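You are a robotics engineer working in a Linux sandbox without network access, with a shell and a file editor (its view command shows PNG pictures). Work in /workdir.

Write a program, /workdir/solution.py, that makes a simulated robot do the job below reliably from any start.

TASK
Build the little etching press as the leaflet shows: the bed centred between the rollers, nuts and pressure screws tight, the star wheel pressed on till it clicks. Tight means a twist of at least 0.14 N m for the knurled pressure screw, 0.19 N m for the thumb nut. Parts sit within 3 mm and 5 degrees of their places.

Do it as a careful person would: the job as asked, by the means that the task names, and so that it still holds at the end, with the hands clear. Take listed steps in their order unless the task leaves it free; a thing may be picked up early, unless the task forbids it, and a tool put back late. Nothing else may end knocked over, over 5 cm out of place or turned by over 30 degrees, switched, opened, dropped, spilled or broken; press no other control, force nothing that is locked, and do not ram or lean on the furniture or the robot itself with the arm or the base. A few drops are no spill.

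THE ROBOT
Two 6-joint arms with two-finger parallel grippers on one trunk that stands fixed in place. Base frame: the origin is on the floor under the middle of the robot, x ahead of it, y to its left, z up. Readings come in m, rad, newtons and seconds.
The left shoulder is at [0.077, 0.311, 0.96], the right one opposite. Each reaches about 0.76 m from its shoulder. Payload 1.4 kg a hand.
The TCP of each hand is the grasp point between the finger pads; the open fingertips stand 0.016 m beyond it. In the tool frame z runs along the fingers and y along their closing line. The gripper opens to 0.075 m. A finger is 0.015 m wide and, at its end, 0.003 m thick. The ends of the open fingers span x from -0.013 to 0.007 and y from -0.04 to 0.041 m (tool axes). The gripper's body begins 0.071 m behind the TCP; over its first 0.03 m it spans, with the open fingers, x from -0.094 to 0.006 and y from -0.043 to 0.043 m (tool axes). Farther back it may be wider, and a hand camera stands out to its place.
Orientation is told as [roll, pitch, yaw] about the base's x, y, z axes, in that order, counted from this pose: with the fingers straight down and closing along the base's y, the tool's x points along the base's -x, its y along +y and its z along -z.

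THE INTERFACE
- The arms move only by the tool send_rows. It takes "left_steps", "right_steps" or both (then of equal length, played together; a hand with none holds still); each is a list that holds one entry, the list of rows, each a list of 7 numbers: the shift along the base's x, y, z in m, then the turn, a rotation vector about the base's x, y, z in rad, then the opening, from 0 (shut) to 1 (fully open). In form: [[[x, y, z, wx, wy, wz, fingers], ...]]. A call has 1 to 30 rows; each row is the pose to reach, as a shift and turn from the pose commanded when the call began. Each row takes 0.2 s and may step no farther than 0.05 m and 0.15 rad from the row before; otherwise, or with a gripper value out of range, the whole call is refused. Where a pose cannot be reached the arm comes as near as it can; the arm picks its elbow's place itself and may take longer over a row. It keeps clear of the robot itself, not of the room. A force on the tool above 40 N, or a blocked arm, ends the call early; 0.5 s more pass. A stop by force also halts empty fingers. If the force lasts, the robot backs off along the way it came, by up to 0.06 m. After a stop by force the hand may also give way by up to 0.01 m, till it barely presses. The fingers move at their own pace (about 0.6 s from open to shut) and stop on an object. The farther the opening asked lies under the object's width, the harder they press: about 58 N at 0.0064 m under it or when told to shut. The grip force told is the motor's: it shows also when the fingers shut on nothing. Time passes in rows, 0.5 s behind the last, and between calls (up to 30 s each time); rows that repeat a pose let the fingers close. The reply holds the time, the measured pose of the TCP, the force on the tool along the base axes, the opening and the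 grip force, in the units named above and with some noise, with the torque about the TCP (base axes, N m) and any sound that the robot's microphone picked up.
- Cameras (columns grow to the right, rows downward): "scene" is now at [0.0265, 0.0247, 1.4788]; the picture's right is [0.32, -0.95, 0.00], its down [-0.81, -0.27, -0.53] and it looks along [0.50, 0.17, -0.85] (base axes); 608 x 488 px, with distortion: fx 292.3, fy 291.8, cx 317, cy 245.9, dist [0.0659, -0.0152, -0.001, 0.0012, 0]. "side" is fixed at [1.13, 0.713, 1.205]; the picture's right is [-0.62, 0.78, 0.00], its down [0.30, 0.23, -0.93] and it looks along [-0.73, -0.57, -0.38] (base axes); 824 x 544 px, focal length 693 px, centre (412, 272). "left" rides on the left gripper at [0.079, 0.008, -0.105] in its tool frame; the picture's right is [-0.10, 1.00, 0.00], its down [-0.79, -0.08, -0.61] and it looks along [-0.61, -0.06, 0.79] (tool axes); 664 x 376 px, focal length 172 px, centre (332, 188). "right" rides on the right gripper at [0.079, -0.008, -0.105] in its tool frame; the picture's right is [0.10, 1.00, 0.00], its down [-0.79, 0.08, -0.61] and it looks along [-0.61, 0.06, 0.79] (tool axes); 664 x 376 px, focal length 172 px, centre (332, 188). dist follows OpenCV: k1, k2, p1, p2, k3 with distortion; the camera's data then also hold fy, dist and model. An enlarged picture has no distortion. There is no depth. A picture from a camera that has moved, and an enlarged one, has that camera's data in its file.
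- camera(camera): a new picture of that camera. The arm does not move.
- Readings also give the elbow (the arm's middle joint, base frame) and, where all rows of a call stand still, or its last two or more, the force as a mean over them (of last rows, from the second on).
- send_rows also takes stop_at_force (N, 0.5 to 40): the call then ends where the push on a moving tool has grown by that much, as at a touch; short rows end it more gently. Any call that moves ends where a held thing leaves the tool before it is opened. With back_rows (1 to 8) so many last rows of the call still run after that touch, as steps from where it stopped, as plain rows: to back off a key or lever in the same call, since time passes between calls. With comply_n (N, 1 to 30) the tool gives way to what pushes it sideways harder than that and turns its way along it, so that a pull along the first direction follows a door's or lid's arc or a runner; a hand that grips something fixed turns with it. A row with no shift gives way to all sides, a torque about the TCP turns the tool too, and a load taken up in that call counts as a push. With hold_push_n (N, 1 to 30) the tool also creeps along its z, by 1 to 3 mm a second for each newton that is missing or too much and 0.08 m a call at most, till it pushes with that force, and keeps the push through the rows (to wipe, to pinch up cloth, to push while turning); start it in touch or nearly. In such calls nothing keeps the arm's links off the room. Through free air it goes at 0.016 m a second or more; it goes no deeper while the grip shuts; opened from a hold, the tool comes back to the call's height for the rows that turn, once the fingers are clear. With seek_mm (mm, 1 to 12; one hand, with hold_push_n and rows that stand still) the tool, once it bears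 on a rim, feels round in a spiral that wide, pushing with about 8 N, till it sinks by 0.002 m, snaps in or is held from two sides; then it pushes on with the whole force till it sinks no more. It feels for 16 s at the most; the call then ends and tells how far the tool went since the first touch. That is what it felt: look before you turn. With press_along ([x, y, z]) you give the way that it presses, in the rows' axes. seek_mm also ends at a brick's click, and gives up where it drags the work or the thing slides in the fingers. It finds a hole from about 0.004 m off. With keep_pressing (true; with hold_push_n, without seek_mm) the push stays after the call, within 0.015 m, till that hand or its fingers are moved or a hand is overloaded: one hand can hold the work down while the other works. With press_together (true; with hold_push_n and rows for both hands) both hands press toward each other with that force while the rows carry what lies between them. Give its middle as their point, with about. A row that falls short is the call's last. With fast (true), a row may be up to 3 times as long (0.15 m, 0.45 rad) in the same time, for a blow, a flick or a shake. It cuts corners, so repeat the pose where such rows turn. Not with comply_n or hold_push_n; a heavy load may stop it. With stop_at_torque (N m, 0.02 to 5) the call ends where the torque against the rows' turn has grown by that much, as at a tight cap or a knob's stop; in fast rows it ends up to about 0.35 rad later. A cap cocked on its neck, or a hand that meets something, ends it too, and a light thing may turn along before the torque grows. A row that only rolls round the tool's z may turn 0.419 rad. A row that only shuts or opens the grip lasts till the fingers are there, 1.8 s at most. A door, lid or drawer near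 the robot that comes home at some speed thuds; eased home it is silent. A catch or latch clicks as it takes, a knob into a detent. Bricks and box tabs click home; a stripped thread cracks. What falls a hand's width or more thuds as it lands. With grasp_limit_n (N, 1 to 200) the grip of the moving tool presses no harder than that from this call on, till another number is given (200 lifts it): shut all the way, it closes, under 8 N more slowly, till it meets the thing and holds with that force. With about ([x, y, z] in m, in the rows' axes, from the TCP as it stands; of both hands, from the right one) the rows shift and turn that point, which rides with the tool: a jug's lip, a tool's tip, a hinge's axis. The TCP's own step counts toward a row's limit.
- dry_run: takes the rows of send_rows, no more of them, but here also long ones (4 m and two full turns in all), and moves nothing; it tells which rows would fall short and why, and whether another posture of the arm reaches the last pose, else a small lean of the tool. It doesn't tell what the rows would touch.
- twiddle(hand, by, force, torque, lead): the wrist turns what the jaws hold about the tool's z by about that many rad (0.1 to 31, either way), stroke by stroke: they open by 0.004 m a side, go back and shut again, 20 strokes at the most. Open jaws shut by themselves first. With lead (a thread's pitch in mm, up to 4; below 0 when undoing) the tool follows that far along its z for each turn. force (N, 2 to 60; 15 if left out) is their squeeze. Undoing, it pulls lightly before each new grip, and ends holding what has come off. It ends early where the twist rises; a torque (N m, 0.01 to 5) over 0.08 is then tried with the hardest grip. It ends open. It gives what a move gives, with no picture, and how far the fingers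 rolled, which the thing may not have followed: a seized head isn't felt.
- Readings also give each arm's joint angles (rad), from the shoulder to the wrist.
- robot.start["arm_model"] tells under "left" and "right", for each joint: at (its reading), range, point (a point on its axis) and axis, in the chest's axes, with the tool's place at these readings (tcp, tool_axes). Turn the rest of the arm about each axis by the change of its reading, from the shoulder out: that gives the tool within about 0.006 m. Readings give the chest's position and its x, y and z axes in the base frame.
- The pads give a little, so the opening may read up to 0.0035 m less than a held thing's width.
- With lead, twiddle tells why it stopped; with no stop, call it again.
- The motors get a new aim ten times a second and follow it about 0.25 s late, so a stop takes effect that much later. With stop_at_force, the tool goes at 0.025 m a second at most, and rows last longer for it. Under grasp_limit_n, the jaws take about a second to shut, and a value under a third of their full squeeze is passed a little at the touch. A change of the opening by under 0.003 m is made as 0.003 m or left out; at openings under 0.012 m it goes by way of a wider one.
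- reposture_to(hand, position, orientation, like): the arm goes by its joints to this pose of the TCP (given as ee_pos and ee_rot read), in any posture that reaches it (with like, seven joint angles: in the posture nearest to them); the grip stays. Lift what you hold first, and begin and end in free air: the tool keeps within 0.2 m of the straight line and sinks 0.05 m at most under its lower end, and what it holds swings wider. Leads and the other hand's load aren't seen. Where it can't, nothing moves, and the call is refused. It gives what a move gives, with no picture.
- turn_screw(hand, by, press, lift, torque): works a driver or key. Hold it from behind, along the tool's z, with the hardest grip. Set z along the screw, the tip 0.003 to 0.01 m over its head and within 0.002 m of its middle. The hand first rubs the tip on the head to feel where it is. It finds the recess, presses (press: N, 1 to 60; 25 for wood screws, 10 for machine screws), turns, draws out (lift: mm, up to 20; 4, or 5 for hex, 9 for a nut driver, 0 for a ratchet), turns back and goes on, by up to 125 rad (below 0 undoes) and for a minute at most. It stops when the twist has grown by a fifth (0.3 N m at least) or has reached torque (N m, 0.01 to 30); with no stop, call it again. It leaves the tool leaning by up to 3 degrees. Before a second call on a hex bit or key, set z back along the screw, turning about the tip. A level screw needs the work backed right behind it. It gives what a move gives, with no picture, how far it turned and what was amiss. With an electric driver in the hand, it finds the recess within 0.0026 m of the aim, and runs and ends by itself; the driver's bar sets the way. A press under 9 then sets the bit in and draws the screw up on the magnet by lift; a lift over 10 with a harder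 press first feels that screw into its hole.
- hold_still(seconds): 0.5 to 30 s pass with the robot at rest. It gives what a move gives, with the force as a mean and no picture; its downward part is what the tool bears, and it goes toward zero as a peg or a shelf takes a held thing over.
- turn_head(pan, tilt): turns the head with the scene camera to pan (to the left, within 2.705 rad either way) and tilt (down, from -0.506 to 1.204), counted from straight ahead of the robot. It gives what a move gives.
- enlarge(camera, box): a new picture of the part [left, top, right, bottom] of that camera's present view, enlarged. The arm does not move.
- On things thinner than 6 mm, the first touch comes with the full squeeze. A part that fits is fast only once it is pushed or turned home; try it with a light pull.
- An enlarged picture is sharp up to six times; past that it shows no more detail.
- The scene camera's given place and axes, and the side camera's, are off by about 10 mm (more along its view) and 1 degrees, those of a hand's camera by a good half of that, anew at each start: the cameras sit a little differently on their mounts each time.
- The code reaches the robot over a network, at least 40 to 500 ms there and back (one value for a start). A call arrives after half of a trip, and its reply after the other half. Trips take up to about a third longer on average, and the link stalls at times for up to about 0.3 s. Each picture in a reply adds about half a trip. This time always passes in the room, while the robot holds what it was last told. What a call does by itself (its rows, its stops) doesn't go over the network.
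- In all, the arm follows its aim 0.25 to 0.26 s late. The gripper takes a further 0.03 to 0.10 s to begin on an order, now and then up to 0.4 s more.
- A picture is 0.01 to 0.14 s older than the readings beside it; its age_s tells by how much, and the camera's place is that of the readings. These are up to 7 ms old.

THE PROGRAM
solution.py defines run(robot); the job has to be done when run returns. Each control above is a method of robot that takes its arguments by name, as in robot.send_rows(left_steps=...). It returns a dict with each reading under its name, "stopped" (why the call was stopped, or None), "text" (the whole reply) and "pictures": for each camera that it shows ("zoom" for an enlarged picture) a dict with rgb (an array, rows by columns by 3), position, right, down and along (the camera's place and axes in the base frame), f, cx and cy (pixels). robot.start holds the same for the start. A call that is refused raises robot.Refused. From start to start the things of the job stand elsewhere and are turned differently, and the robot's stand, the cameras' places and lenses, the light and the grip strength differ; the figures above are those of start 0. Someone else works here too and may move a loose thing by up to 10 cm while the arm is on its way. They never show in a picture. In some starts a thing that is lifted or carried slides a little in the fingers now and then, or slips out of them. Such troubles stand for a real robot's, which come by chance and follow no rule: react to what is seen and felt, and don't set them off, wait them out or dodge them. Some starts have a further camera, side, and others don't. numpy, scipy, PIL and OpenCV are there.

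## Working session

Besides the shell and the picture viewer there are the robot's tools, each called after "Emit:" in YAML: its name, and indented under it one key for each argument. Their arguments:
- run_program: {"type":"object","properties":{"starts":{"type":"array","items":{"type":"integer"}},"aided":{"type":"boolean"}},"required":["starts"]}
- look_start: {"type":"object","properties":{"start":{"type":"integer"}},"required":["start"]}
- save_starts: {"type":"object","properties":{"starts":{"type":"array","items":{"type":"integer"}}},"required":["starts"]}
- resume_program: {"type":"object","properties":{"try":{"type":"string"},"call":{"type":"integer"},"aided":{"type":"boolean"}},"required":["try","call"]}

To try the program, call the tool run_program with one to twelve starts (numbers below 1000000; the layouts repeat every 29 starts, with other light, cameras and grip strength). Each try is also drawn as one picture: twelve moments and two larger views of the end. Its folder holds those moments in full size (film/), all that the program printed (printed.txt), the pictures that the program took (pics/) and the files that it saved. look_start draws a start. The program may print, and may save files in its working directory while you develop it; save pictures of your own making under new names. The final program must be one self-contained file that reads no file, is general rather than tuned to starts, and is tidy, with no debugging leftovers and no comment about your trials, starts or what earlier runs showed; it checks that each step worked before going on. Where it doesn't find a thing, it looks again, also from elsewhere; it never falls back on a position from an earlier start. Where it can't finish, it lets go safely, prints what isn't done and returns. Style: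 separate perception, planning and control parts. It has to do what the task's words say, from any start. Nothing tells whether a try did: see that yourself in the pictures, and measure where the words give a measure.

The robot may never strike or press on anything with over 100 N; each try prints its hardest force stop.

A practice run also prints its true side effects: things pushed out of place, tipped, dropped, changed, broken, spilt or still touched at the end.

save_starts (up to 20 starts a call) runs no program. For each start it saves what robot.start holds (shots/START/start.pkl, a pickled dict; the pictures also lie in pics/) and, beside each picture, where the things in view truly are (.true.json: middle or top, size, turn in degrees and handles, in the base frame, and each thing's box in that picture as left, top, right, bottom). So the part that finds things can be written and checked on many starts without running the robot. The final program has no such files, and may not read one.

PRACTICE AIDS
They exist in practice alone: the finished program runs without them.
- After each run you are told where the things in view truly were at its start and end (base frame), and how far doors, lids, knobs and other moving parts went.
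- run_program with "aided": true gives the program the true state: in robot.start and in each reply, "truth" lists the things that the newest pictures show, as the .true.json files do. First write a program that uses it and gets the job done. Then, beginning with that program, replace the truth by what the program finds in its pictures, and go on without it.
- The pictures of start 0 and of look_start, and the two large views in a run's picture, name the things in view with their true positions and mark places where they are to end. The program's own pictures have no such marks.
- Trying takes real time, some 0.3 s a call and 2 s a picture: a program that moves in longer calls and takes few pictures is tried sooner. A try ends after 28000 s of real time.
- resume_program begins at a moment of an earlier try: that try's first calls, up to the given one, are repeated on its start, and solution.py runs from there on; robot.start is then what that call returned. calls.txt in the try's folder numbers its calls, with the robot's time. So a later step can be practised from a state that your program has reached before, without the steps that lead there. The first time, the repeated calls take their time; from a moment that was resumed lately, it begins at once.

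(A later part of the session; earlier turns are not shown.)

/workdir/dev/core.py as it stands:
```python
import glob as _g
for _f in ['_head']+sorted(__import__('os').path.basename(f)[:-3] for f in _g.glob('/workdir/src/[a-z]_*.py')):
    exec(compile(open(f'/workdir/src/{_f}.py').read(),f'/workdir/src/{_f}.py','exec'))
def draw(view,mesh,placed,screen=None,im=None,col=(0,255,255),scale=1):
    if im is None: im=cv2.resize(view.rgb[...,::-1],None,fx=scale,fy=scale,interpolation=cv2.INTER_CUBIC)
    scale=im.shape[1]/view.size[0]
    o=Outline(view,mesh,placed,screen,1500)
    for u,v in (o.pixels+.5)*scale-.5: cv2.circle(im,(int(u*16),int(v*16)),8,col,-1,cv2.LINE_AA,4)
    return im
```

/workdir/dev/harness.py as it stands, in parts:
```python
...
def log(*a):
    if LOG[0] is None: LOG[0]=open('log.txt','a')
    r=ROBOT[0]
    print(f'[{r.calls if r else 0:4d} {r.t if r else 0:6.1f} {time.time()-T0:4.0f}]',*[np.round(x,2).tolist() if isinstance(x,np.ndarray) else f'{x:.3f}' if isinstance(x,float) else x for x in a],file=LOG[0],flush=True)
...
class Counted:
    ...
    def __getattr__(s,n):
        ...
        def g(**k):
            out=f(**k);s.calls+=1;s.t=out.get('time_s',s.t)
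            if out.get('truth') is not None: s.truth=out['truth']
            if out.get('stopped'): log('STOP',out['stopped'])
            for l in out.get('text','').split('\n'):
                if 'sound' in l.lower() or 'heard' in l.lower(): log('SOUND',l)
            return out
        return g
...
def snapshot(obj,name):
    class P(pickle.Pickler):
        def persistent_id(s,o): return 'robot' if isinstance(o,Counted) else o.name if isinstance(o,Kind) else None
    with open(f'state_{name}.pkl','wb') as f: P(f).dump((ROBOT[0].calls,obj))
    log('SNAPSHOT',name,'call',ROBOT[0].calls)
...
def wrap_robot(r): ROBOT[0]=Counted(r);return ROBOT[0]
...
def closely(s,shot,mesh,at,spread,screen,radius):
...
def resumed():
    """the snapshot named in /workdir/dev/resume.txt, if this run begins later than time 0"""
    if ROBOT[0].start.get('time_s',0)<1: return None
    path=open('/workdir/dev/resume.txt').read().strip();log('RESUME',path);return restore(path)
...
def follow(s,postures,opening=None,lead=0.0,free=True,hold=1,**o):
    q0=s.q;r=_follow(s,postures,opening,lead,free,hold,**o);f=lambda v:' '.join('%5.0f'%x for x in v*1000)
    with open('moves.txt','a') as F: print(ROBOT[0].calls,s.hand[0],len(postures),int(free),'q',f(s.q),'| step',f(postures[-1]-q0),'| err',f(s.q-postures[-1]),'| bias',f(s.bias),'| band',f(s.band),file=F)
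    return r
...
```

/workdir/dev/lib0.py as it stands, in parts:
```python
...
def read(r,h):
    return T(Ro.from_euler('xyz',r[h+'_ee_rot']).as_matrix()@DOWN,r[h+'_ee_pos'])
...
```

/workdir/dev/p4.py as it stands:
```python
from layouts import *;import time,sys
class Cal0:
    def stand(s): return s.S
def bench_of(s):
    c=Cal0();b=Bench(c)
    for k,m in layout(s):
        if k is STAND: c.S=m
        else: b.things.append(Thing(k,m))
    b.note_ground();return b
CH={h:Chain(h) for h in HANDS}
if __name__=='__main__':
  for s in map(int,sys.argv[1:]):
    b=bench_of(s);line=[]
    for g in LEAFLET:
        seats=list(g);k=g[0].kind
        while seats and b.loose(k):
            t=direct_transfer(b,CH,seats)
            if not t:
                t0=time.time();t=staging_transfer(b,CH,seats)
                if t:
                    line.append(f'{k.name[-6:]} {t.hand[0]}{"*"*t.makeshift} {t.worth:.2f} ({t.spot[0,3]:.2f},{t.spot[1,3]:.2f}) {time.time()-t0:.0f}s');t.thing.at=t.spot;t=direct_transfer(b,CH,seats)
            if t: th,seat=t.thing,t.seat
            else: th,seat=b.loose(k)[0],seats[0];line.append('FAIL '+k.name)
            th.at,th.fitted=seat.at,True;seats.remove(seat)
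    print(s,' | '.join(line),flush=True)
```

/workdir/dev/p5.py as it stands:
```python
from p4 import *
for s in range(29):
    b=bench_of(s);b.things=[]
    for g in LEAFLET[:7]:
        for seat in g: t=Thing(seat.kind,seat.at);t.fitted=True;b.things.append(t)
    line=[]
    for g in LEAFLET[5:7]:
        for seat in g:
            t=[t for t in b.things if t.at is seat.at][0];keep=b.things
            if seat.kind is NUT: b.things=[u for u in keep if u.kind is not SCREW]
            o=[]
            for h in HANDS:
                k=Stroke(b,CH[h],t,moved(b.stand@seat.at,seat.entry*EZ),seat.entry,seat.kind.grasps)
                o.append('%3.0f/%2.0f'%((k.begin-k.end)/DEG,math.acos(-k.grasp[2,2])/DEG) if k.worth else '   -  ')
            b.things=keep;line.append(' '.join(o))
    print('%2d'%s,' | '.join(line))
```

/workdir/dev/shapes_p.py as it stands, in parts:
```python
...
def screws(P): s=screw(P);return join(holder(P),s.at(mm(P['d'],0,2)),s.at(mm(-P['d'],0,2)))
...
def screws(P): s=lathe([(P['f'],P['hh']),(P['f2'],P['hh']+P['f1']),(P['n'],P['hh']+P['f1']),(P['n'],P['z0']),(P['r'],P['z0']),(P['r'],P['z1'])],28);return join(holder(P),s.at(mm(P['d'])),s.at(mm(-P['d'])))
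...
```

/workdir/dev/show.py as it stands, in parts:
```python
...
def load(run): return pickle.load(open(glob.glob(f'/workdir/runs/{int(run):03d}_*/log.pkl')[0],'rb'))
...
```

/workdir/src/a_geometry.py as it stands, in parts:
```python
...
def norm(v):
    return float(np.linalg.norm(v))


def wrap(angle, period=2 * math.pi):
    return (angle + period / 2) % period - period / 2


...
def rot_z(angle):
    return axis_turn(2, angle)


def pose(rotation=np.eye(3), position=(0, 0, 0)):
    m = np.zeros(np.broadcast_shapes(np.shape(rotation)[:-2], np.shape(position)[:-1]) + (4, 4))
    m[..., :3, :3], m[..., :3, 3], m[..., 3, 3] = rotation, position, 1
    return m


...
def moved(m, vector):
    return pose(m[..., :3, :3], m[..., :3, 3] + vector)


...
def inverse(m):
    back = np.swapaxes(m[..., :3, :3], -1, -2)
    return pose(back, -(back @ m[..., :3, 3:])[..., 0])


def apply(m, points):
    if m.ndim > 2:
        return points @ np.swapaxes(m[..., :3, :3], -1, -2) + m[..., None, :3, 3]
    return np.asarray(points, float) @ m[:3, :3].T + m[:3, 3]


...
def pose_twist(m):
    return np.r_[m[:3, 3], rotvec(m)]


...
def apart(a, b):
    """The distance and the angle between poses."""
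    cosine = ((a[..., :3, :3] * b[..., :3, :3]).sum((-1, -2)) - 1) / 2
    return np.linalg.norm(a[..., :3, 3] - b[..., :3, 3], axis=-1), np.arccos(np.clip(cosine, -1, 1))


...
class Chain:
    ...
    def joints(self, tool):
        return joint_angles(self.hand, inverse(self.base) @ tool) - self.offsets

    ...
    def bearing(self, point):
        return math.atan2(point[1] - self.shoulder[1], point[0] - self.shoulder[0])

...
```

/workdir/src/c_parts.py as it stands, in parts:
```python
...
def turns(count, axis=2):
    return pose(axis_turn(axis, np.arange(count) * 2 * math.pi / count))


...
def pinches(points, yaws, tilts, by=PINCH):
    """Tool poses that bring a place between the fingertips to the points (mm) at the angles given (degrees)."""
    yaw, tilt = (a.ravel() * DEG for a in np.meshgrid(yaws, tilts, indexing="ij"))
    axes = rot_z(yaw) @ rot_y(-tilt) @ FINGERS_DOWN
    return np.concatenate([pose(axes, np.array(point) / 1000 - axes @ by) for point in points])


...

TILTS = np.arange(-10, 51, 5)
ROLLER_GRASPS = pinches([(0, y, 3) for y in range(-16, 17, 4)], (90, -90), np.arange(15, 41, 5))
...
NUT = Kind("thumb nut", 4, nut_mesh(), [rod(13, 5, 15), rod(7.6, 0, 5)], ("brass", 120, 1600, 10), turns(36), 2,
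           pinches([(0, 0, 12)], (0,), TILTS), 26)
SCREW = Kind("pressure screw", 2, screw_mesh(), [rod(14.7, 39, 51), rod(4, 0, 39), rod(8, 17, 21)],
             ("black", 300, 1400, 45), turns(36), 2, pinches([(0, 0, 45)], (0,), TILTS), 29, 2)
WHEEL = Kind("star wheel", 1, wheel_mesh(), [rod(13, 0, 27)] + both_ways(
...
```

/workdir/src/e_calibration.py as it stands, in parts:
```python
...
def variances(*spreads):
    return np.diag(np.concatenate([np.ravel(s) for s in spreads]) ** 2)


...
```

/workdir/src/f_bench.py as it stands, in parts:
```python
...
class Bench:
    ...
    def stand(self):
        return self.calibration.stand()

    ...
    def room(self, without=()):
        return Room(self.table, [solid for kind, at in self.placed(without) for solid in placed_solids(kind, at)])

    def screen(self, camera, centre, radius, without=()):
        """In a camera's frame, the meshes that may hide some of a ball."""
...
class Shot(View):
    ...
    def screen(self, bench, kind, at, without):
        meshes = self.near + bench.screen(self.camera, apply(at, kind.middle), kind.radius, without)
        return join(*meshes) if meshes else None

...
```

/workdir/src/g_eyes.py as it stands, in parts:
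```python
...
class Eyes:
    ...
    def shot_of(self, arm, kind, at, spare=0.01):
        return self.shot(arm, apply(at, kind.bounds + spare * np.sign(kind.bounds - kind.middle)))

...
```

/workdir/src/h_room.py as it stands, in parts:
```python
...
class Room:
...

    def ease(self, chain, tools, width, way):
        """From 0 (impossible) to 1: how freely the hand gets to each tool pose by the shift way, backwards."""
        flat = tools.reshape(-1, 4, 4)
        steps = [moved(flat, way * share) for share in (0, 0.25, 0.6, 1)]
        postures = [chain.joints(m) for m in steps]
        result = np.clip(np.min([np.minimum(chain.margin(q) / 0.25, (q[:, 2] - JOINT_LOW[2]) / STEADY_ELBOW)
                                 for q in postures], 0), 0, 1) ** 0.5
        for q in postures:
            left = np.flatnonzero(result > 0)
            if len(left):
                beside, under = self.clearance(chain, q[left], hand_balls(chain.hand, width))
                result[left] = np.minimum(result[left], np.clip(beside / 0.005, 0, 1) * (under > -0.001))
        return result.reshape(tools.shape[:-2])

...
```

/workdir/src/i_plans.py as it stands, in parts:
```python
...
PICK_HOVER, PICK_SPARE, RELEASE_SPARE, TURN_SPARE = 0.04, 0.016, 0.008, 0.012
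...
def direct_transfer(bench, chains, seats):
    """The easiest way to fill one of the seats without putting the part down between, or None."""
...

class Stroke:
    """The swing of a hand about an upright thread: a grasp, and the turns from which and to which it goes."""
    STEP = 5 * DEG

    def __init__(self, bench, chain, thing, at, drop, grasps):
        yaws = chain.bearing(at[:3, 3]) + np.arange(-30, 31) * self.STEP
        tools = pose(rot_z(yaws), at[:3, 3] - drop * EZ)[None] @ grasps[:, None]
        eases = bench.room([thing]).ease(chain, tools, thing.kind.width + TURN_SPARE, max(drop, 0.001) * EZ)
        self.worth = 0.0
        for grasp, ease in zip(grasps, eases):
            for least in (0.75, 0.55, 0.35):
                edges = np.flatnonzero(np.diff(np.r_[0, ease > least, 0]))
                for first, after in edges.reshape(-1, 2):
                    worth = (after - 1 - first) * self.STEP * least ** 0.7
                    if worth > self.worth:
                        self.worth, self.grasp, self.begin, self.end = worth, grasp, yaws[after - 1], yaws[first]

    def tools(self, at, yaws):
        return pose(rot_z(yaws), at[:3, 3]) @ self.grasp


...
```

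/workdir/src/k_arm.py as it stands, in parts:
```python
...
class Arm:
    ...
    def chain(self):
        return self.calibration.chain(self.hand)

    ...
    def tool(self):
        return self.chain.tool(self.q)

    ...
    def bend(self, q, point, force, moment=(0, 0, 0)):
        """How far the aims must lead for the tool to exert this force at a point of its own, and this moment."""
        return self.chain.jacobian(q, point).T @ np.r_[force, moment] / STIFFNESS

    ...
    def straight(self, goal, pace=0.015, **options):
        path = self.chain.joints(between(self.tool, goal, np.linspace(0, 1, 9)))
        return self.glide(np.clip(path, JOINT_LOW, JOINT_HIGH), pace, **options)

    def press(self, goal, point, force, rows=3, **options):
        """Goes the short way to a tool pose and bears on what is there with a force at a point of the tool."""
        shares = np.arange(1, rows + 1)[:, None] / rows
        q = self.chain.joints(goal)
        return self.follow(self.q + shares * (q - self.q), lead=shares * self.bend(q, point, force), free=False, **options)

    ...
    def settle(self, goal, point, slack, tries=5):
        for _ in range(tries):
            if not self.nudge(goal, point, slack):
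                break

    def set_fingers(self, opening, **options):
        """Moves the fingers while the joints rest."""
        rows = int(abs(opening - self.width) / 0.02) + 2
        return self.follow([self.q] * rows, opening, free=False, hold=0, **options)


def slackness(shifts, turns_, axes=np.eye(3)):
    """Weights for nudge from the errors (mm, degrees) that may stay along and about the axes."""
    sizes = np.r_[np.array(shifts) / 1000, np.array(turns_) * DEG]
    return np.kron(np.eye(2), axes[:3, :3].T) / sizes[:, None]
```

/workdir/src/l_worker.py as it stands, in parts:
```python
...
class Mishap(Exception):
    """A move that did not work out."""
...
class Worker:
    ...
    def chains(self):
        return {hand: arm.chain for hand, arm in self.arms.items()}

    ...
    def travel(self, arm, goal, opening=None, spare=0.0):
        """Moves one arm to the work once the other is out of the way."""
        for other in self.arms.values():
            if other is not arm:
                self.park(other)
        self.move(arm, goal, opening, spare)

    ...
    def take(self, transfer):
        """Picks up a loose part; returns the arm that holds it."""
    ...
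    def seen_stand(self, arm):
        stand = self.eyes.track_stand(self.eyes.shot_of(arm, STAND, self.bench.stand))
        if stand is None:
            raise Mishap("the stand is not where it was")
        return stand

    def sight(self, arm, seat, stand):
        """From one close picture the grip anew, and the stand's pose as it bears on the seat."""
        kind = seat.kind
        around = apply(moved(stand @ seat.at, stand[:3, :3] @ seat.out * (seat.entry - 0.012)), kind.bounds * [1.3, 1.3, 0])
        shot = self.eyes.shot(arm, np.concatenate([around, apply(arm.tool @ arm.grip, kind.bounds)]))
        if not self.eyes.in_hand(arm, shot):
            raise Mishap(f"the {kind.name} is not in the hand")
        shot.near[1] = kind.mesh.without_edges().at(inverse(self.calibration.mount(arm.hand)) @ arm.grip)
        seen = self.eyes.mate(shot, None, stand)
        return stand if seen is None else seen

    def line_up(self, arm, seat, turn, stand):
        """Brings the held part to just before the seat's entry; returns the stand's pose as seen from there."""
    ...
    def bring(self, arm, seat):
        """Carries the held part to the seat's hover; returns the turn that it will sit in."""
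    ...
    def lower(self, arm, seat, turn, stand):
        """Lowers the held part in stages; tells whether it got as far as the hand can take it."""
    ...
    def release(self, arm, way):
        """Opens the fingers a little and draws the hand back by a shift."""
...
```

```bash
cd /workdir/runs; for d in *; do echo $d $(stat -c %y $d/solution.py | cut -c12-19) $(stat -c %y $d/film.png | cut -c12-19) $(tail -1 $d/calls.txt | cut -c1-30); done; ps aux --sort=-%cpu | head -8 | cut -c1-200; free -g
```

```text
001_start0 10:02:26 00:00:00 11 3.8 s enlarge
004_start0 10:09:40 00:00:00 52 81.2 s twiddle
005_start0 10:12:56 00:00:00 85 84.8 s enlarge
006_start0 10:18:25 00:00:00 355 428.4 s send_rows
006_start10 10:18:26 00:00:00 355 482.3 s send_rows
007_start12 10:28:15 00:00:00 54 81.1 s send_rows
008_start12 10:30:07 00:00:00 16 26.1 s send_rows
009_start0 10:31:21 00:00:00 33 56.2 s send_rows
010_start0 10:35:43 00:00:00 22 27.0 s enlarge
010_start10 10:35:43 00:00:00 22 30.9 s enlarge
010_start3 10:35:36 00:00:00 22 25.2 s enlarge
011_start0 10:40:30 00:00:00 72 86.0 s send_rows
011_start5 10:40:28 00:00:00 72 74.3 s send_rows
012_start5 10:41:56 00:00:00 108 112.3 s send_rows
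013_start5 10:44:30 00:00:00 58 117.2 s send_rows
014_start1 11:04:16 00:00:00 150 226.4 s send_rows
015_start13 11:07:16 00:00:00 7 7.5 s enlarge
015_start15 11:07:16 00:00:00 7 11.1 s enlarge
015_start18 11:07:17 00:00:00 7 7.6 s enlarge
015_start21 11:07:31 00:00:00 7 8.0 s enlarge
015_start23 11:07:30 00:00:00 7 7.6 s enlarge
015_start26 11:07:17 00:00:00 7 9.7 s enlarge
015_start4 11:07:32 00:00:00 7 10.8 s enlarge
015_start5 11:07:31 00:00:00 7 8.1 s enlarge
016_start0 11:11:33 00:00:00 84 101.2 s enlarge
017_start1 11:15:20 00:00:00 97 120.5 s enlarge
018_start1 11:18:11 00:00:00 235 307.3 s enlarge
019_start17 11:34:30 00:00:00 210 272.6 s send_rows
019_start28 11:34:30 00:00:00 88 107.7 s send_rows
020_start17 11:40:35 00:00:00 383 515.2 s enlarge
021_start17 11:50:43 00:00:00 429 566.3 s enlarge
022_start17 12:05:25 00:00:00 528 753.4 s send_rows
023_start17 12:26:22 00:00:00 536 727.5 s send_rows
024_start17 12:31:25 00:00:00 516 689.2 s send_rows
025_start17 12:40:04 00:00:00 496 730.0 s enlarge
USER       PID %CPU %MEM    VSZ   RSS TTY      STAT START   TIME COMMAND
agent     4289  7.1  0.0   5752  3004 ?        S    12:46   0:00 bash /dev/fd/3
root         1  0.2  0.3  65252 13368 ?        S<Ll 09:55   0:28 /process_api --firecracker-init --addr 0.0.0.0:2024 --max-ws-buffer-size 32768 --block-local-connections --log-vsock-port 5002 --contro
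root      1326  0.2  0.0      0     0 ?        I    10:12   0:21 [kdamond.0]
root      3307  0.0  0.0      0     0 ?        I    11:29   0:00 [kworker/0:2-events]
root        15  0.0  0.0      0     0 ?        I    09:55   0:00 [rcu_preempt]
root      4079  0.0  0.0      0     0 ?        I    12:31   0:00 [kworker/1:2-events]
               total        used        free      shared  buff/cache   available
Mem:               3           0           3           0           0           3
Swap:              0           0           0
```

```bash
cd /workdir; grep -h SOUND runs/*/log.txt | sort | uniq -c | head; python - <<'E'
import pickle
d=pickle.load(open('/workdir/shots/17/start.pkl','rb'))
print(d.keys());print(d['text'][-600:])
E
grep -il "sound\|click\|thud" runs/*/printed.txt runs/*/log.txt 2>/dev/null | head
```

```text
dict_keys(['stopped', 'text', 'time_s', 'left_ee_pos', 'left_ee_rot', 'left_contact_force', 'left_moment', 'left_gripper_width', 'left_grasp_force', 'left_joint angles', 'left_elbow', 'right_ee_pos', 'right_ee_rot', 'right_contact_force', 'right_moment', 'right_gripper_width', 'right_grasp_force', 'right_joint angles', 'right_elbow', 'chest position', 'chest axes', 'head pan, tilt', 'pictures', 'arm_model'])
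0.01, 0.02]
left_gripper_width: 0.075
left_grasp_force: 0.1
left_joint angles: [-0.36, 0.115, 0.0, 1.676, 1.368, 1.585, -0.351]
left_elbow: [0.1072, 0.3181, 1.2217]
right_ee_pos: [0.3207, -0.2293, 0.9905]
right_ee_rot: [0.012, 0.001, 0.004]
right_contact_force: [0.3, -0.2, -0.8]
right_moment: [0.01, 0.02, 0.04]
right_gripper_width: 0.075
right_grasp_force: 0.0
right_joint angles: [0.222, 0.154, 0.0, 1.618, 1.368, 1.559, 0.218]
right_elbow: [0.119, -0.287, 1.221]
chest position: [0.0, 0.0001, 0.9601]
chest axes: [[1.0, 0.0, 0.0], [0.0, 1.0, 0.0], [0.0, 0.0, 1.0]]
head pan, tilt: [-0.159, 0.869]
```

View /workdir/runs/025_start17/film.png

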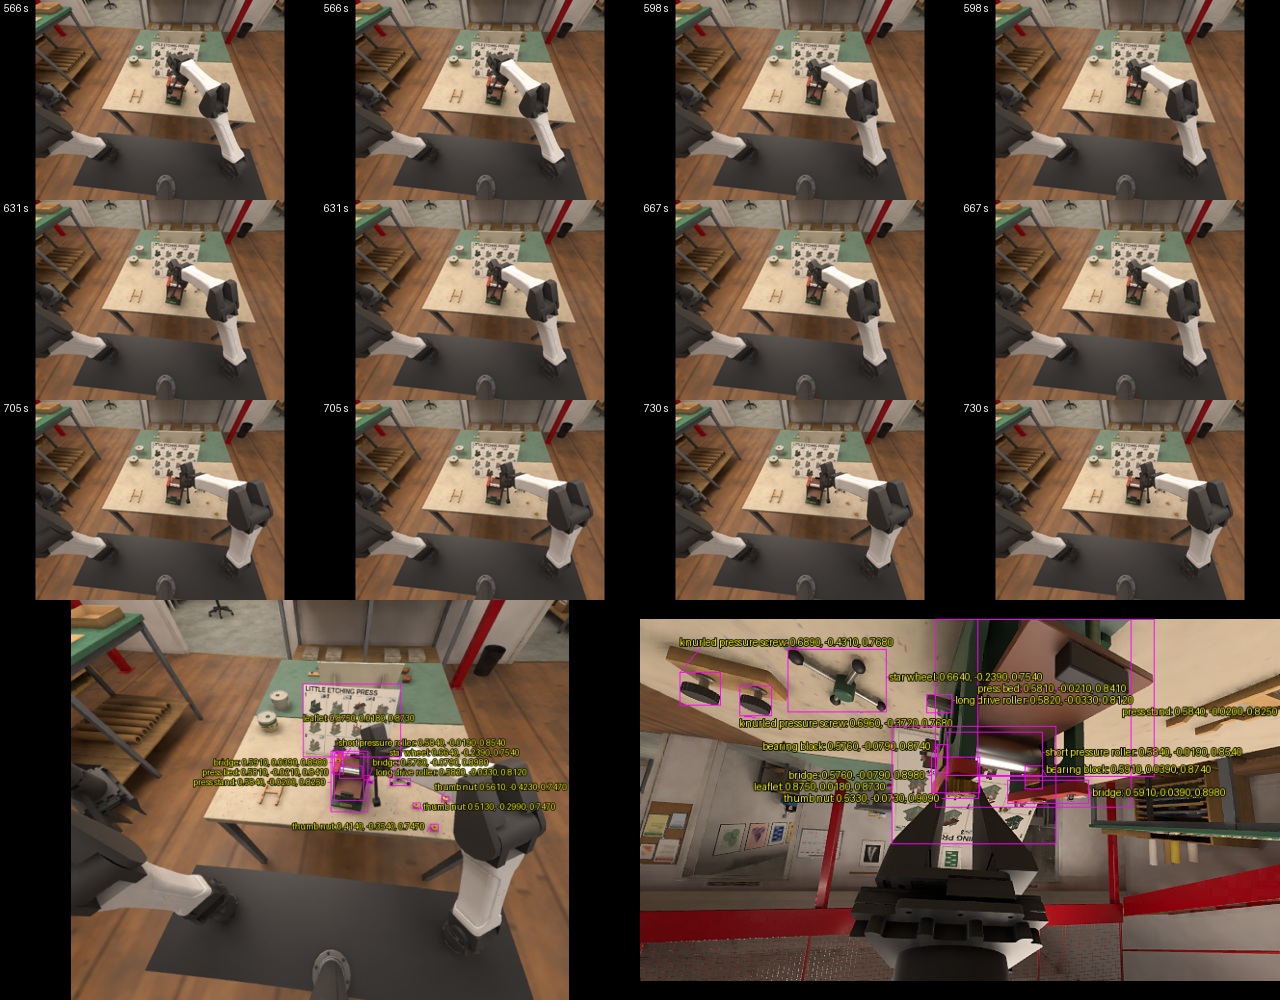

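```bash
cd /workdir; python - <<'E'
s=open('dev/harness.py').read()
s=s.replace("""                if 'sound' in l.lower() or 'heard' in l.lower(): log('SOUND',l)
""","""                if l and not l.startswith(('left','right','time_s','chest','head pan')) and not out.get('stopped'): log('TEXT',l[:200])
            odd=[k for k in out if not k.startswith(('left','right','time_s','chest','head pan','text','pictures','stopped','truth'))]
            if odd: log('KEYS',{k:out[k] for k in odd})
""")
s+='''
def truth(w,arm,seat,tag):
    r=ROBOT[0]
    if r.start.get('truth') is None and r.truth is None: return
    at=w.bench.stand@seat.at;w.eyes.shot_of(arm,seat.kind,at,.012)
    T=[t for t in (r.truth or []) if seat.kind.name.split()[-1] in t['name'] and norm(np.array(t['centre'])-apply(at,seat.kind.middle))<.04 and 'holder' not in t['name']]
    log('TRUTH',tag,[(t['centre'],t['yaw'],t['tilt']) for t in T],'F',arm.force,'M',arm.moment,'w %.4f'%arm.width,arm.reply[arm.hand+'_grasp_force'])
core.truth=truth
'''
open('dev/harness.py','w').write(s)

s=open('src/c_parts.py').read()
s=s.replace("TILTS = np.arange(-10, 51, 5)","TILTS, STEEP_TILTS = np.arange(-10, 51, 5), np.arange(-10, 61, 5)")
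s=s.replace("pinches([(0, 0, 12)], (0,), TILTS), 26)","pinches([(0, 0, 11)], (0,), STEEP_TILTS), 26)")
s=s.replace("pinches([(0, 0, 45)], (0,), TILTS), 29, 2)","pinches([(0, 0, 45)], (0,), STEEP_TILTS), 29, 2)")
open('src/c_parts.py','w').write(s)

s=open('src/i_plans.py').read()
i=s.index('class Stroke:')
s=s[:i]+'''def heading(tool):
    """The direction, seen from above, in which the fingers of a leaning hand point."""
    return math.atan2(-tool[0, 1], tool[1, 1])


class Stroke:
    """The swing of a hand about an upright thread: a grasp, and the headings from which and to which it goes."""
    STEP = 5 * DEG

    def __init__(self, bench, chain, thing, at, drop, grasps):
        self.hand, self.worth = chain.hand, 0.0
        yaws = chain.bearing(at[:3, 3]) + np.arange(-22, 23) * self.STEP
        tools = pose(rot_z(yaws), at[:3, 3] - drop * EZ)[None] @ grasps[:, None]
        eases = bench.room([thing]).ease(chain, tools, thing.kind.width + TURN_SPARE, max(drop, 0.001) * EZ)
        for grasp, ease in zip(grasps, eases):
            for least in (0.8, 0.65, 0.5, 0.35, 0.2):
                edges = np.flatnonzero(np.diff(np.r_[0, ease > least, 0]))
                for first, after in edges.reshape(-1, 2):
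                    worth = (after - 1 - first) * self.STEP * least
                    if worth > self.worth:
                        self.worth, self.grasp, self.begin, self.end = worth, grasp, yaws[after - 1], yaws[first]

    def tools(self, at, yaws):
        return pose(rot_z(yaws), at[:3, 3]) @ self.grasp


def swing(begin, end, step):
    """Angles from begin to end, no more than step apart, easing in and out."""
    count = int(abs(end - begin) / step) + 2
    speeds = np.minimum(np.minimum(np.arange(1, count + 1), np.arange(count, 0, -1)) / 2, 1)
    return begin + (end - begin) * np.cumsum(speeds) / speeds.sum()
'''
open('src/i_plans.py','w').write(s)
E
cd dev; timeout 500 python p5.py 2>&1 | tail -32
```

```text
 0 220/ 0  25/60 |  80/40  70/60 | 220/ 0  85/60 | 220/ 0 150/60 | 220/ 5  65/50 | 150/20 120/55
 1  95/60  30/60 |  55/60  70/60 |  95/15  95/60 |  60/50 150/60 | 140/60  45/60 |  95/50 110/55
 2  90/60  35/60 |  50/60  75/60 |  95/15 100/60 |  55/45 150/60 | 150/50  50/60 | 100/45 110/60
 3  90/55    -   |  60/60  50/60 |  80/25  65/60 |  65/35 130/60 | 120/60  20/60 |  90/50  90/60
 4  90/50  40/60 |  50/55  85/60 | 220/ 0  50/60 |  55/40  95/15 | 150/40  75/50 | 100/45 130/50
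 5  90/60    -   |  65/60  50/60 |  95/15  65/60 |  70/30 120/60 | 140/55    -   | 105/50  70/60
 6  90/50  40/55 |  65/60  85/55 | 220/ 0 100/60 |  70/25  95/15 | 150/25 100/45 | 120/45 150/55
 7  90/55  25/60 |  50/60  70/60 |  80/25  90/60 |  60/50 140/60 | 140/60  50/60 |  90/50 100/60
 8  85/60  45/60 |  35/60  90/55 |  70/30  55/50 |  45/60  80/25 | 130/60  85/50 |  70/50 140/50
 9  85/60    -   |  45/60  65/60 |  70/35  85/60 |  55/60 130/60 | 120/60  45/60 |  80/50  80/60
10  90/45  40/60 |  75/40  85/60 | 220/ 0  95/60 | 220/ 0 220/ 0 | 220/ 5 100/45 | 150/45 150/20
11  95/60  15/60 |  70/45  65/60 | 220/ 0  75/60 |  80/25 150/60 | 150/45  40/60 | 120/40 120/60
12  85/60  25/60 |  35/60  75/60 | 150/60  95/60 | 105/60 140/60 | 120/60  45/60 |  80/50 100/60
13  80/60    -   |  55/60  20/60 |  70/35    -   |  65/45  90/60 | 100/60    -   |  80/55  40/60
14  80/60  55/60 |  40/60  90/55 |  70/35  60/55 |  95/60  95/15 | 130/50  90/50 |  65/50 130/50
15  90/45  30/60 |  75/40  70/60 | 220/ 0  85/60 |  95/15 150/60 | 160/25  65/50 | 140/40 130/55
16  90/60  25/60 |  50/60  70/60 |  95/15  95/60 |  60/60 150/60 | 130/55  45/60 |  90/50 110/60
17  70/60  25/60 |  25/60  70/60 | 140/60  95/60 |  45/60 150/60 |  90/60  45/60 |  50/60 110/60
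18  90/50    -   |  65/55  55/60 |  80/25  70/60 |  70/30 120/60 | 140/45  20/60 | 110/45  90/60
19  90/60  15/60 |  60/60  65/60 |  80/25  85/60 |  65/30 140/60 | 140/45  45/60 | 100/45 100/60
20 220/ 0  30/60 |  80/40  65/60 | 220/ 0  80/60 | 220/ 0 150/60 | 220/ 5  50/50 | 220/ 5 120/55
21  85/60  30/60 |  40/60  75/60 |  75/30 100/60 |  50/60 140/60 | 130/60  45/60 |  70/50 110/60
22  90/50  30/60 |  60/60  75/60 | 220/ 0  95/60 |  65/35 150/60 | 150/35  45/60 | 110/45 110/55
23  95/60   5/60 |  65/60  55/60 | 220/ 0  75/60 |  90/20 130/60 | 150/55  30/60 | 110/45  90/60
24  90/55  40/60 |  65/45  85/60 | 220/ 0  95/60 |  80/25 220/ 0 | 160/30  90/45 | 130/40 150/35
25  90/60  15/60 |  55/60  75/60 |  70/30  80/60 |  60/60 140/60 | 120/60  40/60 |  70/55 100/60
26  85/60    -   |  45/60  60/60 |  70/35  75/60 |  55/50 120/60 | 110/60  25/60 |  70/55  80/60
27  95/60    -   |  85/40  80/60 | 220/ 0  30/60 |  80/25 110/60 | 150/50    -   | 140/45  80/60
28 220/ 0  20/60 |  85/45  70/60 | 220/ 0  85/60 | 220/ 0 150/60 | 220/ 5  50/50 | 160/30 120/60
```

```bash
cd /workdir; python - <<'E'
s=open('src/h_room.py').read()
s=s.replace("def ease(self, chain, tools, width, way):","def ease(self, chain, tools, width, way, ample=0.005):")
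s=s.replace("np.clip(beside / 0.005, 0, 1)","np.clip(beside / ample, 0, 1)")
open('src/h_room.py','w').write(s)
s=open('src/i_plans.py').read()
s=s.replace("""        eases = bench.room([thing]).ease(chain, tools, thing.kind.width + TURN_SPARE, max(drop, 0.001) * EZ)
""","""        eases = bench.room([thing]).ease(chain, tools, thing.kind.width + TURN_SPARE, drop * EZ, 0.0025)
""")
open('src/i_plans.py','w').write(s)
E
cd dev; timeout 500 python p5.py 2>&1 | tail -32
```

```text
 0 220/ 0  25/55 | 170/10 120/60 | 220/ 5 110/50 | 220/ 0 150/60 | 220/ 5  65/50 | 150/20 120/55
 1 105/60  25/60 |  55/45 110/60 | 200/10  90/60 | 150/50 140/60 | 140/60  75/55 |  95/50 110/55
 2 140/60  35/60 |  70/45 110/60 | 220/ 5  95/60 | 110/60 140/60 | 150/50  65/60 | 100/45 110/60
 3  95/55    -   |  60/60  90/60 | 150/60  60/60 | 130/60 120/60 | 120/60  20/60 |  95/55  90/60
 4 145/60  50/45 |  60/45 130/60 | 220/ 5 130/50 | 110/60 150/60 | 150/40  80/50 | 100/45 130/50
 5 105/60    -   |  70/45  60/60 | 220/ 5  50/60 | 125/60 110/60 | 140/55    -   | 110/50  70/60
 6 140/60  45/45 |  75/45 150/60 | 220/ 0 125/50 | 170/10 220/ 5 | 150/25 100/45 | 120/45 150/55
 7 105/60  25/60 |  65/45 100/60 | 200/10  85/60 | 110/60 130/60 | 140/60  50/60 |  95/50 100/60
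 8 130/60  60/45 |  35/60 135/60 | 150/60 105/60 | 100/60 220/ 5 | 130/60  90/50 |  70/50 140/50
 9 100/60    -   |  45/60  70/60 | 150/60  80/60 | 110/60 120/60 | 120/60  45/60 |  80/50  80/60
10 220/ 5 120/45 |  85/40 150/60 | 220/ 5 125/50 | 220/ 5 220/ 0 | 220/ 5 100/45 | 150/45 150/20
11 105/45  15/60 |  80/45 120/60 | 220/ 5  70/60 | 200/10 140/60 | 150/45  60/55 | 120/40 120/60
12 120/60  25/60 |  35/60  85/60 | 150/60  95/60 | 100/60 140/60 | 120/60  50/60 |  80/50 100/60
13  80/60    -   |  55/60  20/60 | 140/60    -   | 125/60  80/60 | 100/60    -   |  85/60  40/60
14 130/60  55/60 |  40/60 105/60 | 150/60 115/60 |  95/60 150/60 | 130/50  90/50 |  65/50 130/50
15 130/60  25/60 |  85/40 130/60 | 220/ 0 105/50 | 220/ 5 150/60 | 160/25  65/50 | 140/40 130/55
16 105/60  25/60 |  50/60 110/60 | 150/60  90/60 | 115/60 140/60 | 130/55  75/55 |  90/50 110/60
17  70/60  25/60 |  25/60 100/60 | 130/60  90/60 |  95/60 140/60 |  90/60  45/60 |  50/60 110/60
18 105/60    -   |  75/45  60/60 | 220/ 5  60/60 | 125/60 110/60 | 140/45  20/60 | 110/45  90/60
19 105/60  15/60 |  65/45 100/60 | 220/ 5  80/60 | 120/60 130/60 | 140/45  60/55 | 105/50 100/60
20 220/ 0  20/60 | 200/10 120/60 | 220/ 5 100/50 | 220/ 0 150/60 | 220/ 5  50/50 | 220/ 5 120/55
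21 120/60  30/60 |  40/60  85/60 | 150/60  95/60 | 105/60 140/60 | 130/60  50/60 |  70/50 110/60
22 140/60  30/60 |  65/45 110/60 | 220/ 5  90/60 | 150/50 140/60 | 150/35  50/60 | 110/45 110/55
23 105/60   5/60 |  70/45  90/60 | 220/ 5  70/60 | 125/60 120/60 | 150/55  30/60 | 110/45  90/60
24 135/60 110/45 |  80/45 150/60 | 220/ 0  95/60 | 220/ 5 220/ 5 | 160/30  90/45 | 130/40 150/35
25 100/60  20/60 |  45/60 100/60 | 150/60  80/60 | 115/60 130/60 | 120/60  40/60 |  75/55 100/60
26  90/60    -   |  45/60  70/60 | 140/60  70/60 | 110/60 120/60 | 110/60  25/60 |  75/55  80/60
27 105/45    -   | 100/45  60/60 | 220/ 5  30/60 | 220/ 5 100/60 | 150/50    -   | 140/45  80/60
28 220/ 5  20/60 | 170/10 120/60 | 220/ 5  80/60 | 220/ 0 150/60 | 220/ 5  70/55 | 160/30 120/60
```

```bash
cd /workdir; python - <<'E'
s=open('src/l_worker.py').read()
s=s.replace("""        seen = self.eyes.mate(shot, None, stand)
        return stand if seen is None else seen
""","""        return self.local_stand(shot, seat, stand)

    def local_stand(self, shot, seat, stand):
        \"\"\"The stand's pose as a close picture of what the seat lies on implies it.\"\"\"
        fitted = [t for t in self.bench.things if t.fitted and t.kind is seat.mate]
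        mate = min(fitted, key=lambda t: norm(t.at[:3, 3] - seat.at[:3, 3]), default=None)
        place = mate.at if mate else np.eye(4)
        seen = self.eyes.mate(shot, mate, stand @ place)
        return stand if seen is None else pose(stand[:3, :3], stand[:3, 3] + apply(seen @ inverse(place), seat.at[:3, 3])
                                               - apply(stand, seat.at[:3, 3])) if mate else seen
""")
open('src/l_worker.py','w').write(s)
E
cat > src/m_threads.py <<'E'
# ======================================================================================
# Control: nuts and screws. The wrist can't stand over them, so the whole hand swings about the thread.
# ======================================================================================
class Thread:
    """pitch and catch (how far over its seat the thread takes hold) in mm; tight in N m."""

    def __init__(self, pitch, catch, tight):
        self.pitch, self.catch, self.tight = pitch / 1000, catch / 1000, tight


THREADS = {NUT: Thread(1.0, 6.5, 0.19), SCREW: Thread(1.25, 14, 0.14)}
QUICK_STEP, SLOW_STEP = 0.32, 0.12
GRIP_FRICTION = 0.86


class Turner:
    """Runs down and tightens a nut or a screw that is on its thread, with the hand that swings best there."""

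    def __init__(self, worker, thing, seat):
        self.worker, self.thing, self.seat, self.thread = worker, thing, seat, THREADS[thing.kind]
        self.at = worker.bench.stand @ thing.at
        self.stroke = max((Stroke(worker.bench, chain, thing, self.at, self.height, thing.kind.grasps)
                           for chain in worker.chains.values()), key=lambda stroke: stroke.worth)
        if not self.stroke.worth:
            raise Mishap(f"no hand can turn the {thing.kind.name}")
        self.arm, self.opening = worker.arms[self.stroke.hand], thing.kind.width + TURN_SPARE + 0.002
        self.middle = (self.stroke.begin + self.stroke.end) / 2
        log('stroke', self.arm.hand, self.stroke.begin/DEG, self.stroke.end/DEG, math.acos(-self.stroke.grasp[2,2])/DEG)

    @property
    def height(self):
        return max(self.thing.at[2, 3] - self.seat.at[2, 3], 0)

    def look(self, stand=None):
        """Measures where the part is; given the stand's pose, also how far it is over its seat."""
        kind, eyes = self.thing.kind, self.worker.eyes
        shot = eyes.shot_of(self.arm, kind, moved(self.at, -0.004 * EZ), 0.012)
        seen = eyes.closely(shot, kind.mesh, self.at, variances([0.0015, 0.0015, 0.003], [0.01, 0.01, 0.001]),
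                            shot.screen(self.worker.bench, kind, self.at, [self.thing]), 0.008)
        if seen is None:
            return False
        self.at = pose(self.at[:3, :3], seen[:3, 3])
        if stand is not None:
            home = self.worker.local_stand(shot, self.seat, stand) @ self.seat.at
            self.thing.at = moved(self.seat.at, (self.at[2, 3] - home[2, 3]) * EZ)
            log('height', (apply(inverse(home), self.at[:3, 3]) * 1000).round(1))
        return True

    def inspect(self):
        """With the hand over the part, measures how far that still has to go."""
        arm = self.arm
        arm.set_fingers(self.opening)
        if apart(arm.tool, self.at)[0] < 0.06:
            arm.straight(moved(arm.tool, 0.022 * EZ), 0.012)
        self.worker.travel(arm, arm.chain.joints(moved(self.stroke.tools(self.at, self.middle), 0.022 * EZ)))
        stand = self.worker.seen_stand(arm)
        self.at = stand @ self.thing.at
        if not self.look(stand):
            self.worker.bench.things.remove(self.thing)
            raise Mishap(f"the {self.thing.kind.name} is not on its thread")

    def turn(self, begin, end, step, clutch):
        """Swings the open hand back, grips so that it slips at the clutch's twist, and turns.

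        Returns the twist felt at the end, or None if the fingers lost the part."""
        arm, width = self.arm, self.thing.kind.width
        now = self.middle + wrap(heading(arm.tool) - self.middle)
        back = arm.chain.joints(self.stroke.tools(self.at, swing(now, begin, QUICK_STEP)))
        arm.follow([arm.q, *back], self.opening, hold=0, fast=True)
        log('  back', ((apply(arm.tool, PINCH) - apply(self.stroke.tools(self.at, begin), PINCH)) * 1000).round(1))
        arm.settle(self.stroke.tools(self.at, begin), PINCH, slackness((3, 3, 2.5), (4, 4, 15)), 2)
        forth = arm.chain.joints(self.stroke.tools(self.at, swing(begin, end, step)))
        ran = arm.follow([arm.q, arm.q, *forth], 0.0, free=False, hold=0, fast=True,
                         grasp_limit_n=clutch / (GRIP_FRICTION * width / 2))
        log('  forth', ((apply(arm.tool, PINCH) - apply(self.stroke.tools(self.at, end), PINCH)) * 1000).round(1), 'F', arm.force, 'M', arm.moment, 'w %.4f' % arm.width, arm.reply[arm.hand + '_grasp_force'], 'h %.1f' % (self.height * 1000))
        truth(self.worker, arm, self.seat, 'turn')
        return arm.moment[2] if ran and arm.width > width - 0.004 else None

    def run_down(self, count):
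        """Makes quick strokes until the part resists; returns the twist that is felt in a free one."""
        stroke, idle = self.stroke, []
        for _ in range(count):
            twist = self.turn(stroke.begin, stroke.end, QUICK_STEP, self.thread.tight + 0.08)
            if twist is None or twist > np.median(idle or [0.08]) + 0.11:
                break
            idle.append(twist)
            drop = min(self.height, 0.9 * self.thread.pitch * (stroke.begin - stroke.end) / (2 * math.pi))
            self.at, self.thing.at = moved(self.at, -drop * EZ), moved(self.thing.at, -drop * EZ)
        return idle

    def tighten(self, idle):
        """Slow strokes with a rising grip; tells whether the twist got safely over the tight one."""
        half = min(0.4, (self.stroke.begin - self.stroke.end) / 2)
        wanted, clutch = self.thread.tight + max(0.11, idle + 0.04), self.thread.tight + 0.17
        for _ in range(4):
            twist = self.turn(self.middle + half, self.middle - half, SLOW_STEP, clutch)
            if twist is None or twist < idle + 0.08:
                return False
            if twist > wanted:
                return True
            clutch += 0.05
        return False

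    def work(self):
        tight, idle = False, []
        per_stroke = self.thread.pitch * (self.stroke.begin - self.stroke.end) / (2 * math.pi)
        for _ in range(10):
            self.inspect()
            if tight and self.height < 0.0022:
                self.thing.at = self.seat.at
                return
            self.arm.straight(self.stroke.tools(self.at, self.middle), 0.01)
            self.look()
            count = int(min(self.height + 0.002, 0.008) / per_stroke) + 1
            twists = self.run_down(count)
            idle += twists
            tight = len(twists) < count and self.tighten(np.median(idle or [0.08]))
        raise Mishap(f"the {self.thing.kind.name} does not get tight")
E
cat > solution.py <<'E'
import sys; sys.path.insert(0,'/workdir/dev')
from harness import *
def start_thread(w,arm,seat):
    th=THREADS[seat.kind];turn=w.bring(arm,seat)
    stand=w.line_up(arm,seat,turn,w.seen_stand(arm));home=stand@seat.at
    rel=lambda:(pose_twist(inverse(home)@arm.tool@arm.grip@inverse(turn))*1000).round(1)
    goal=moved(home@turn@inverse(arm.grip),th.catch*EZ);point=arm.grip[:3,3]
    truth(w,arm,seat,'above')
    for f in (0,2,4,4): arm.press(goal,point,-f*EZ);log('press',f,rel());truth(w,arm,seat,'press')
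    def pull():
        here=arm.tool
        for f in (2,4): arm.press(here,point,f*EZ);log('pull',f,rel());truth(w,arm,seat,'pull')
        for f in (2,4): arm.press(here,point,-f*EZ);log('press',f,rel());truth(w,arm,seat,'press')
    pull()
    at=pose(np.eye(3),(arm.tool@arm.grip)[:3,3]);yaw=heading(arm.tool);g=inverse(pose(rot_z(yaw),at[:3,3]))@arm.tool
    k=Stroke(w.bench,arm.chain,arm.held,at,0,g[None]);log('first',yaw/DEG,k.begin/DEG,k.end/DEG)
    Q=arm.chain.joints(k.tools(at,swing(yaw,k.end,.12)))
    arm.follow(Q,lead=np.array([arm.bend(q,point,-3*EZ) for q in Q]),free=False);log('turned',rel());truth(w,arm,seat,'turned')
    pull()
    thing=w.release(arm,.022*EZ);thing.at,thing.fitted=moved(seat.at,(thing.at[2,3]-home[2,3])*EZ),True;truth(w,arm,seat,'released')
    return thing
def run(robot):
    robot=wrap_robot(robot)
    w,todo,turn,stand=resumed();b=w.bench;seat=LEAFLET[5][3];arm=w.arms['right']
    thing=arm.held;arm.held=None;thing.carried=False;thing.fitted=True;thing.at=moved(seat.at,.0065*EZ)
    Turner(w,thing,seat).work();snapshot(w,'n1')
    for seat in (LEAFLET[5][1],LEAFLET[6][1]):
        t=direct_transfer(b,w.chains,[seat]);arm=w.arms[t.hand];arm.set_fingers(arm.width,grasp_limit_n=200);arm=w.take(t)
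        snapshot(w,'held'+seat.kind.name[-3:])
        thing=start_thread(w,arm,seat);snapshot(w,'on'+seat.kind.name[-3:])
        Turner(w,thing,seat).work();snapshot(w,'done'+seat.kind.name[-3:])
E
```

```text
(no output)
```

Emit:
resume_program:
  try: "021_start17"
  call: 429
  aided: true

```text
start 17: the program crashed; ended at 797 s after 167 calls; force stops 0; side effects: none; picture: runs/026_start17/film.png
truly, at the start (base frame, m): press stand middle [0.584, -0.02, 0.825], turned -97.0 degrees; long drive roller middle [0.49, 0.316, 0.765], turned 9.0 degrees; short pressure roller middle [0.566, 0.326, 0.765], turned 169.0 degrees; press bed middle [0.527, 0.159, 0.751], turned -94.0 degrees; bearing block middle [0.423, -0.099, 0.754], turned 33.0 degrees; bridge middle [0.735, 0.446, 0.748], turned 25.0 degrees; bearing block middle [0.489, -0.197, 0.754], turned 125.0 degrees; bridge middle [0.786, 0.306, 0.748], turned 77.0 degrees; knurled pressure screw middle [0.696, -0.372, 0.768], turned -96.0 degrees; thumb nut middle [0.462, -0.327, 0.747], turned -117.0 degrees; thumb nut middle [0.513, -0.299, 0.747], turned -98.0 degrees; knurled pressure screw middle [0.689, -0.431, 0.768], turned -96.0 degrees; thumb nut middle [0.561, -0.423, 0.747], turned -96.0 degrees; thumb nut middle [0.414, -0.354, 0.747], turned -103.0 degrees; star wheel middle [0.664, -0.239, 0.754], turned -39.0 degrees; roller cradle middle [0.528, 0.327, 0.747], turned -91.0 degrees
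truly, at the end (base frame, m): press stand middle [0.584, -0.021, 0.825], turned -97.0 degrees; long drive roller middle [0.582, -0.034, 0.812], turned -7.0 degrees; short pressure roller middle [0.585, -0.019, 0.854], turned 173.0 degrees; press bed middle [0.582, -0.022, 0.841], turned -97.0 degrees; bearing block middle [0.577, -0.079, 0.874], turned 83.0 degrees; bridge middle [0.591, 0.038, 0.898], turned -98.0 degrees; bearing block middle [0.591, 0.038, 0.874], turned 83.0 degrees; bridge middle [0.576, -0.08, 0.898], turned 83.0 degrees; knurled pressure screw middle [0.696, -0.372, 0.768], turned -96.0 degrees; thumb nut middle [0.558, -0.296, 0.747], turned 162.0 degrees; thumb nut middle [0.513, -0.299, 0.747], turned -98.0 degrees; knurled pressure screw middle [0.689, -0.431, 0.768], turned -96.0 degrees; thumb nut middle [0.561, -0.423, 0.747], turned -96.0 degrees; thumb nut middle [0.414, -0.354, 0.747], turned -103.0 degrees; star wheel middle [0.664, -0.239, 0.754], turned -39.0 degrees; leaflet middle [0.875, 0.018, 0.873], turned -92.0 degrees
Traceback (most recent call last):
  File "solution.py", line 26, in run
    Turner(w,thing,seat).work();snapshot(w,'n1')
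    ~~~~~~~~~~~~~~~~~~~~~~~~~^^
  File "/workdir/src/m_threads.py", line 118, in work
    raise Mishap(f"the {self.thing.kind.name} does not get tight")
core.Mishap: the thumb nut does not get tight
```

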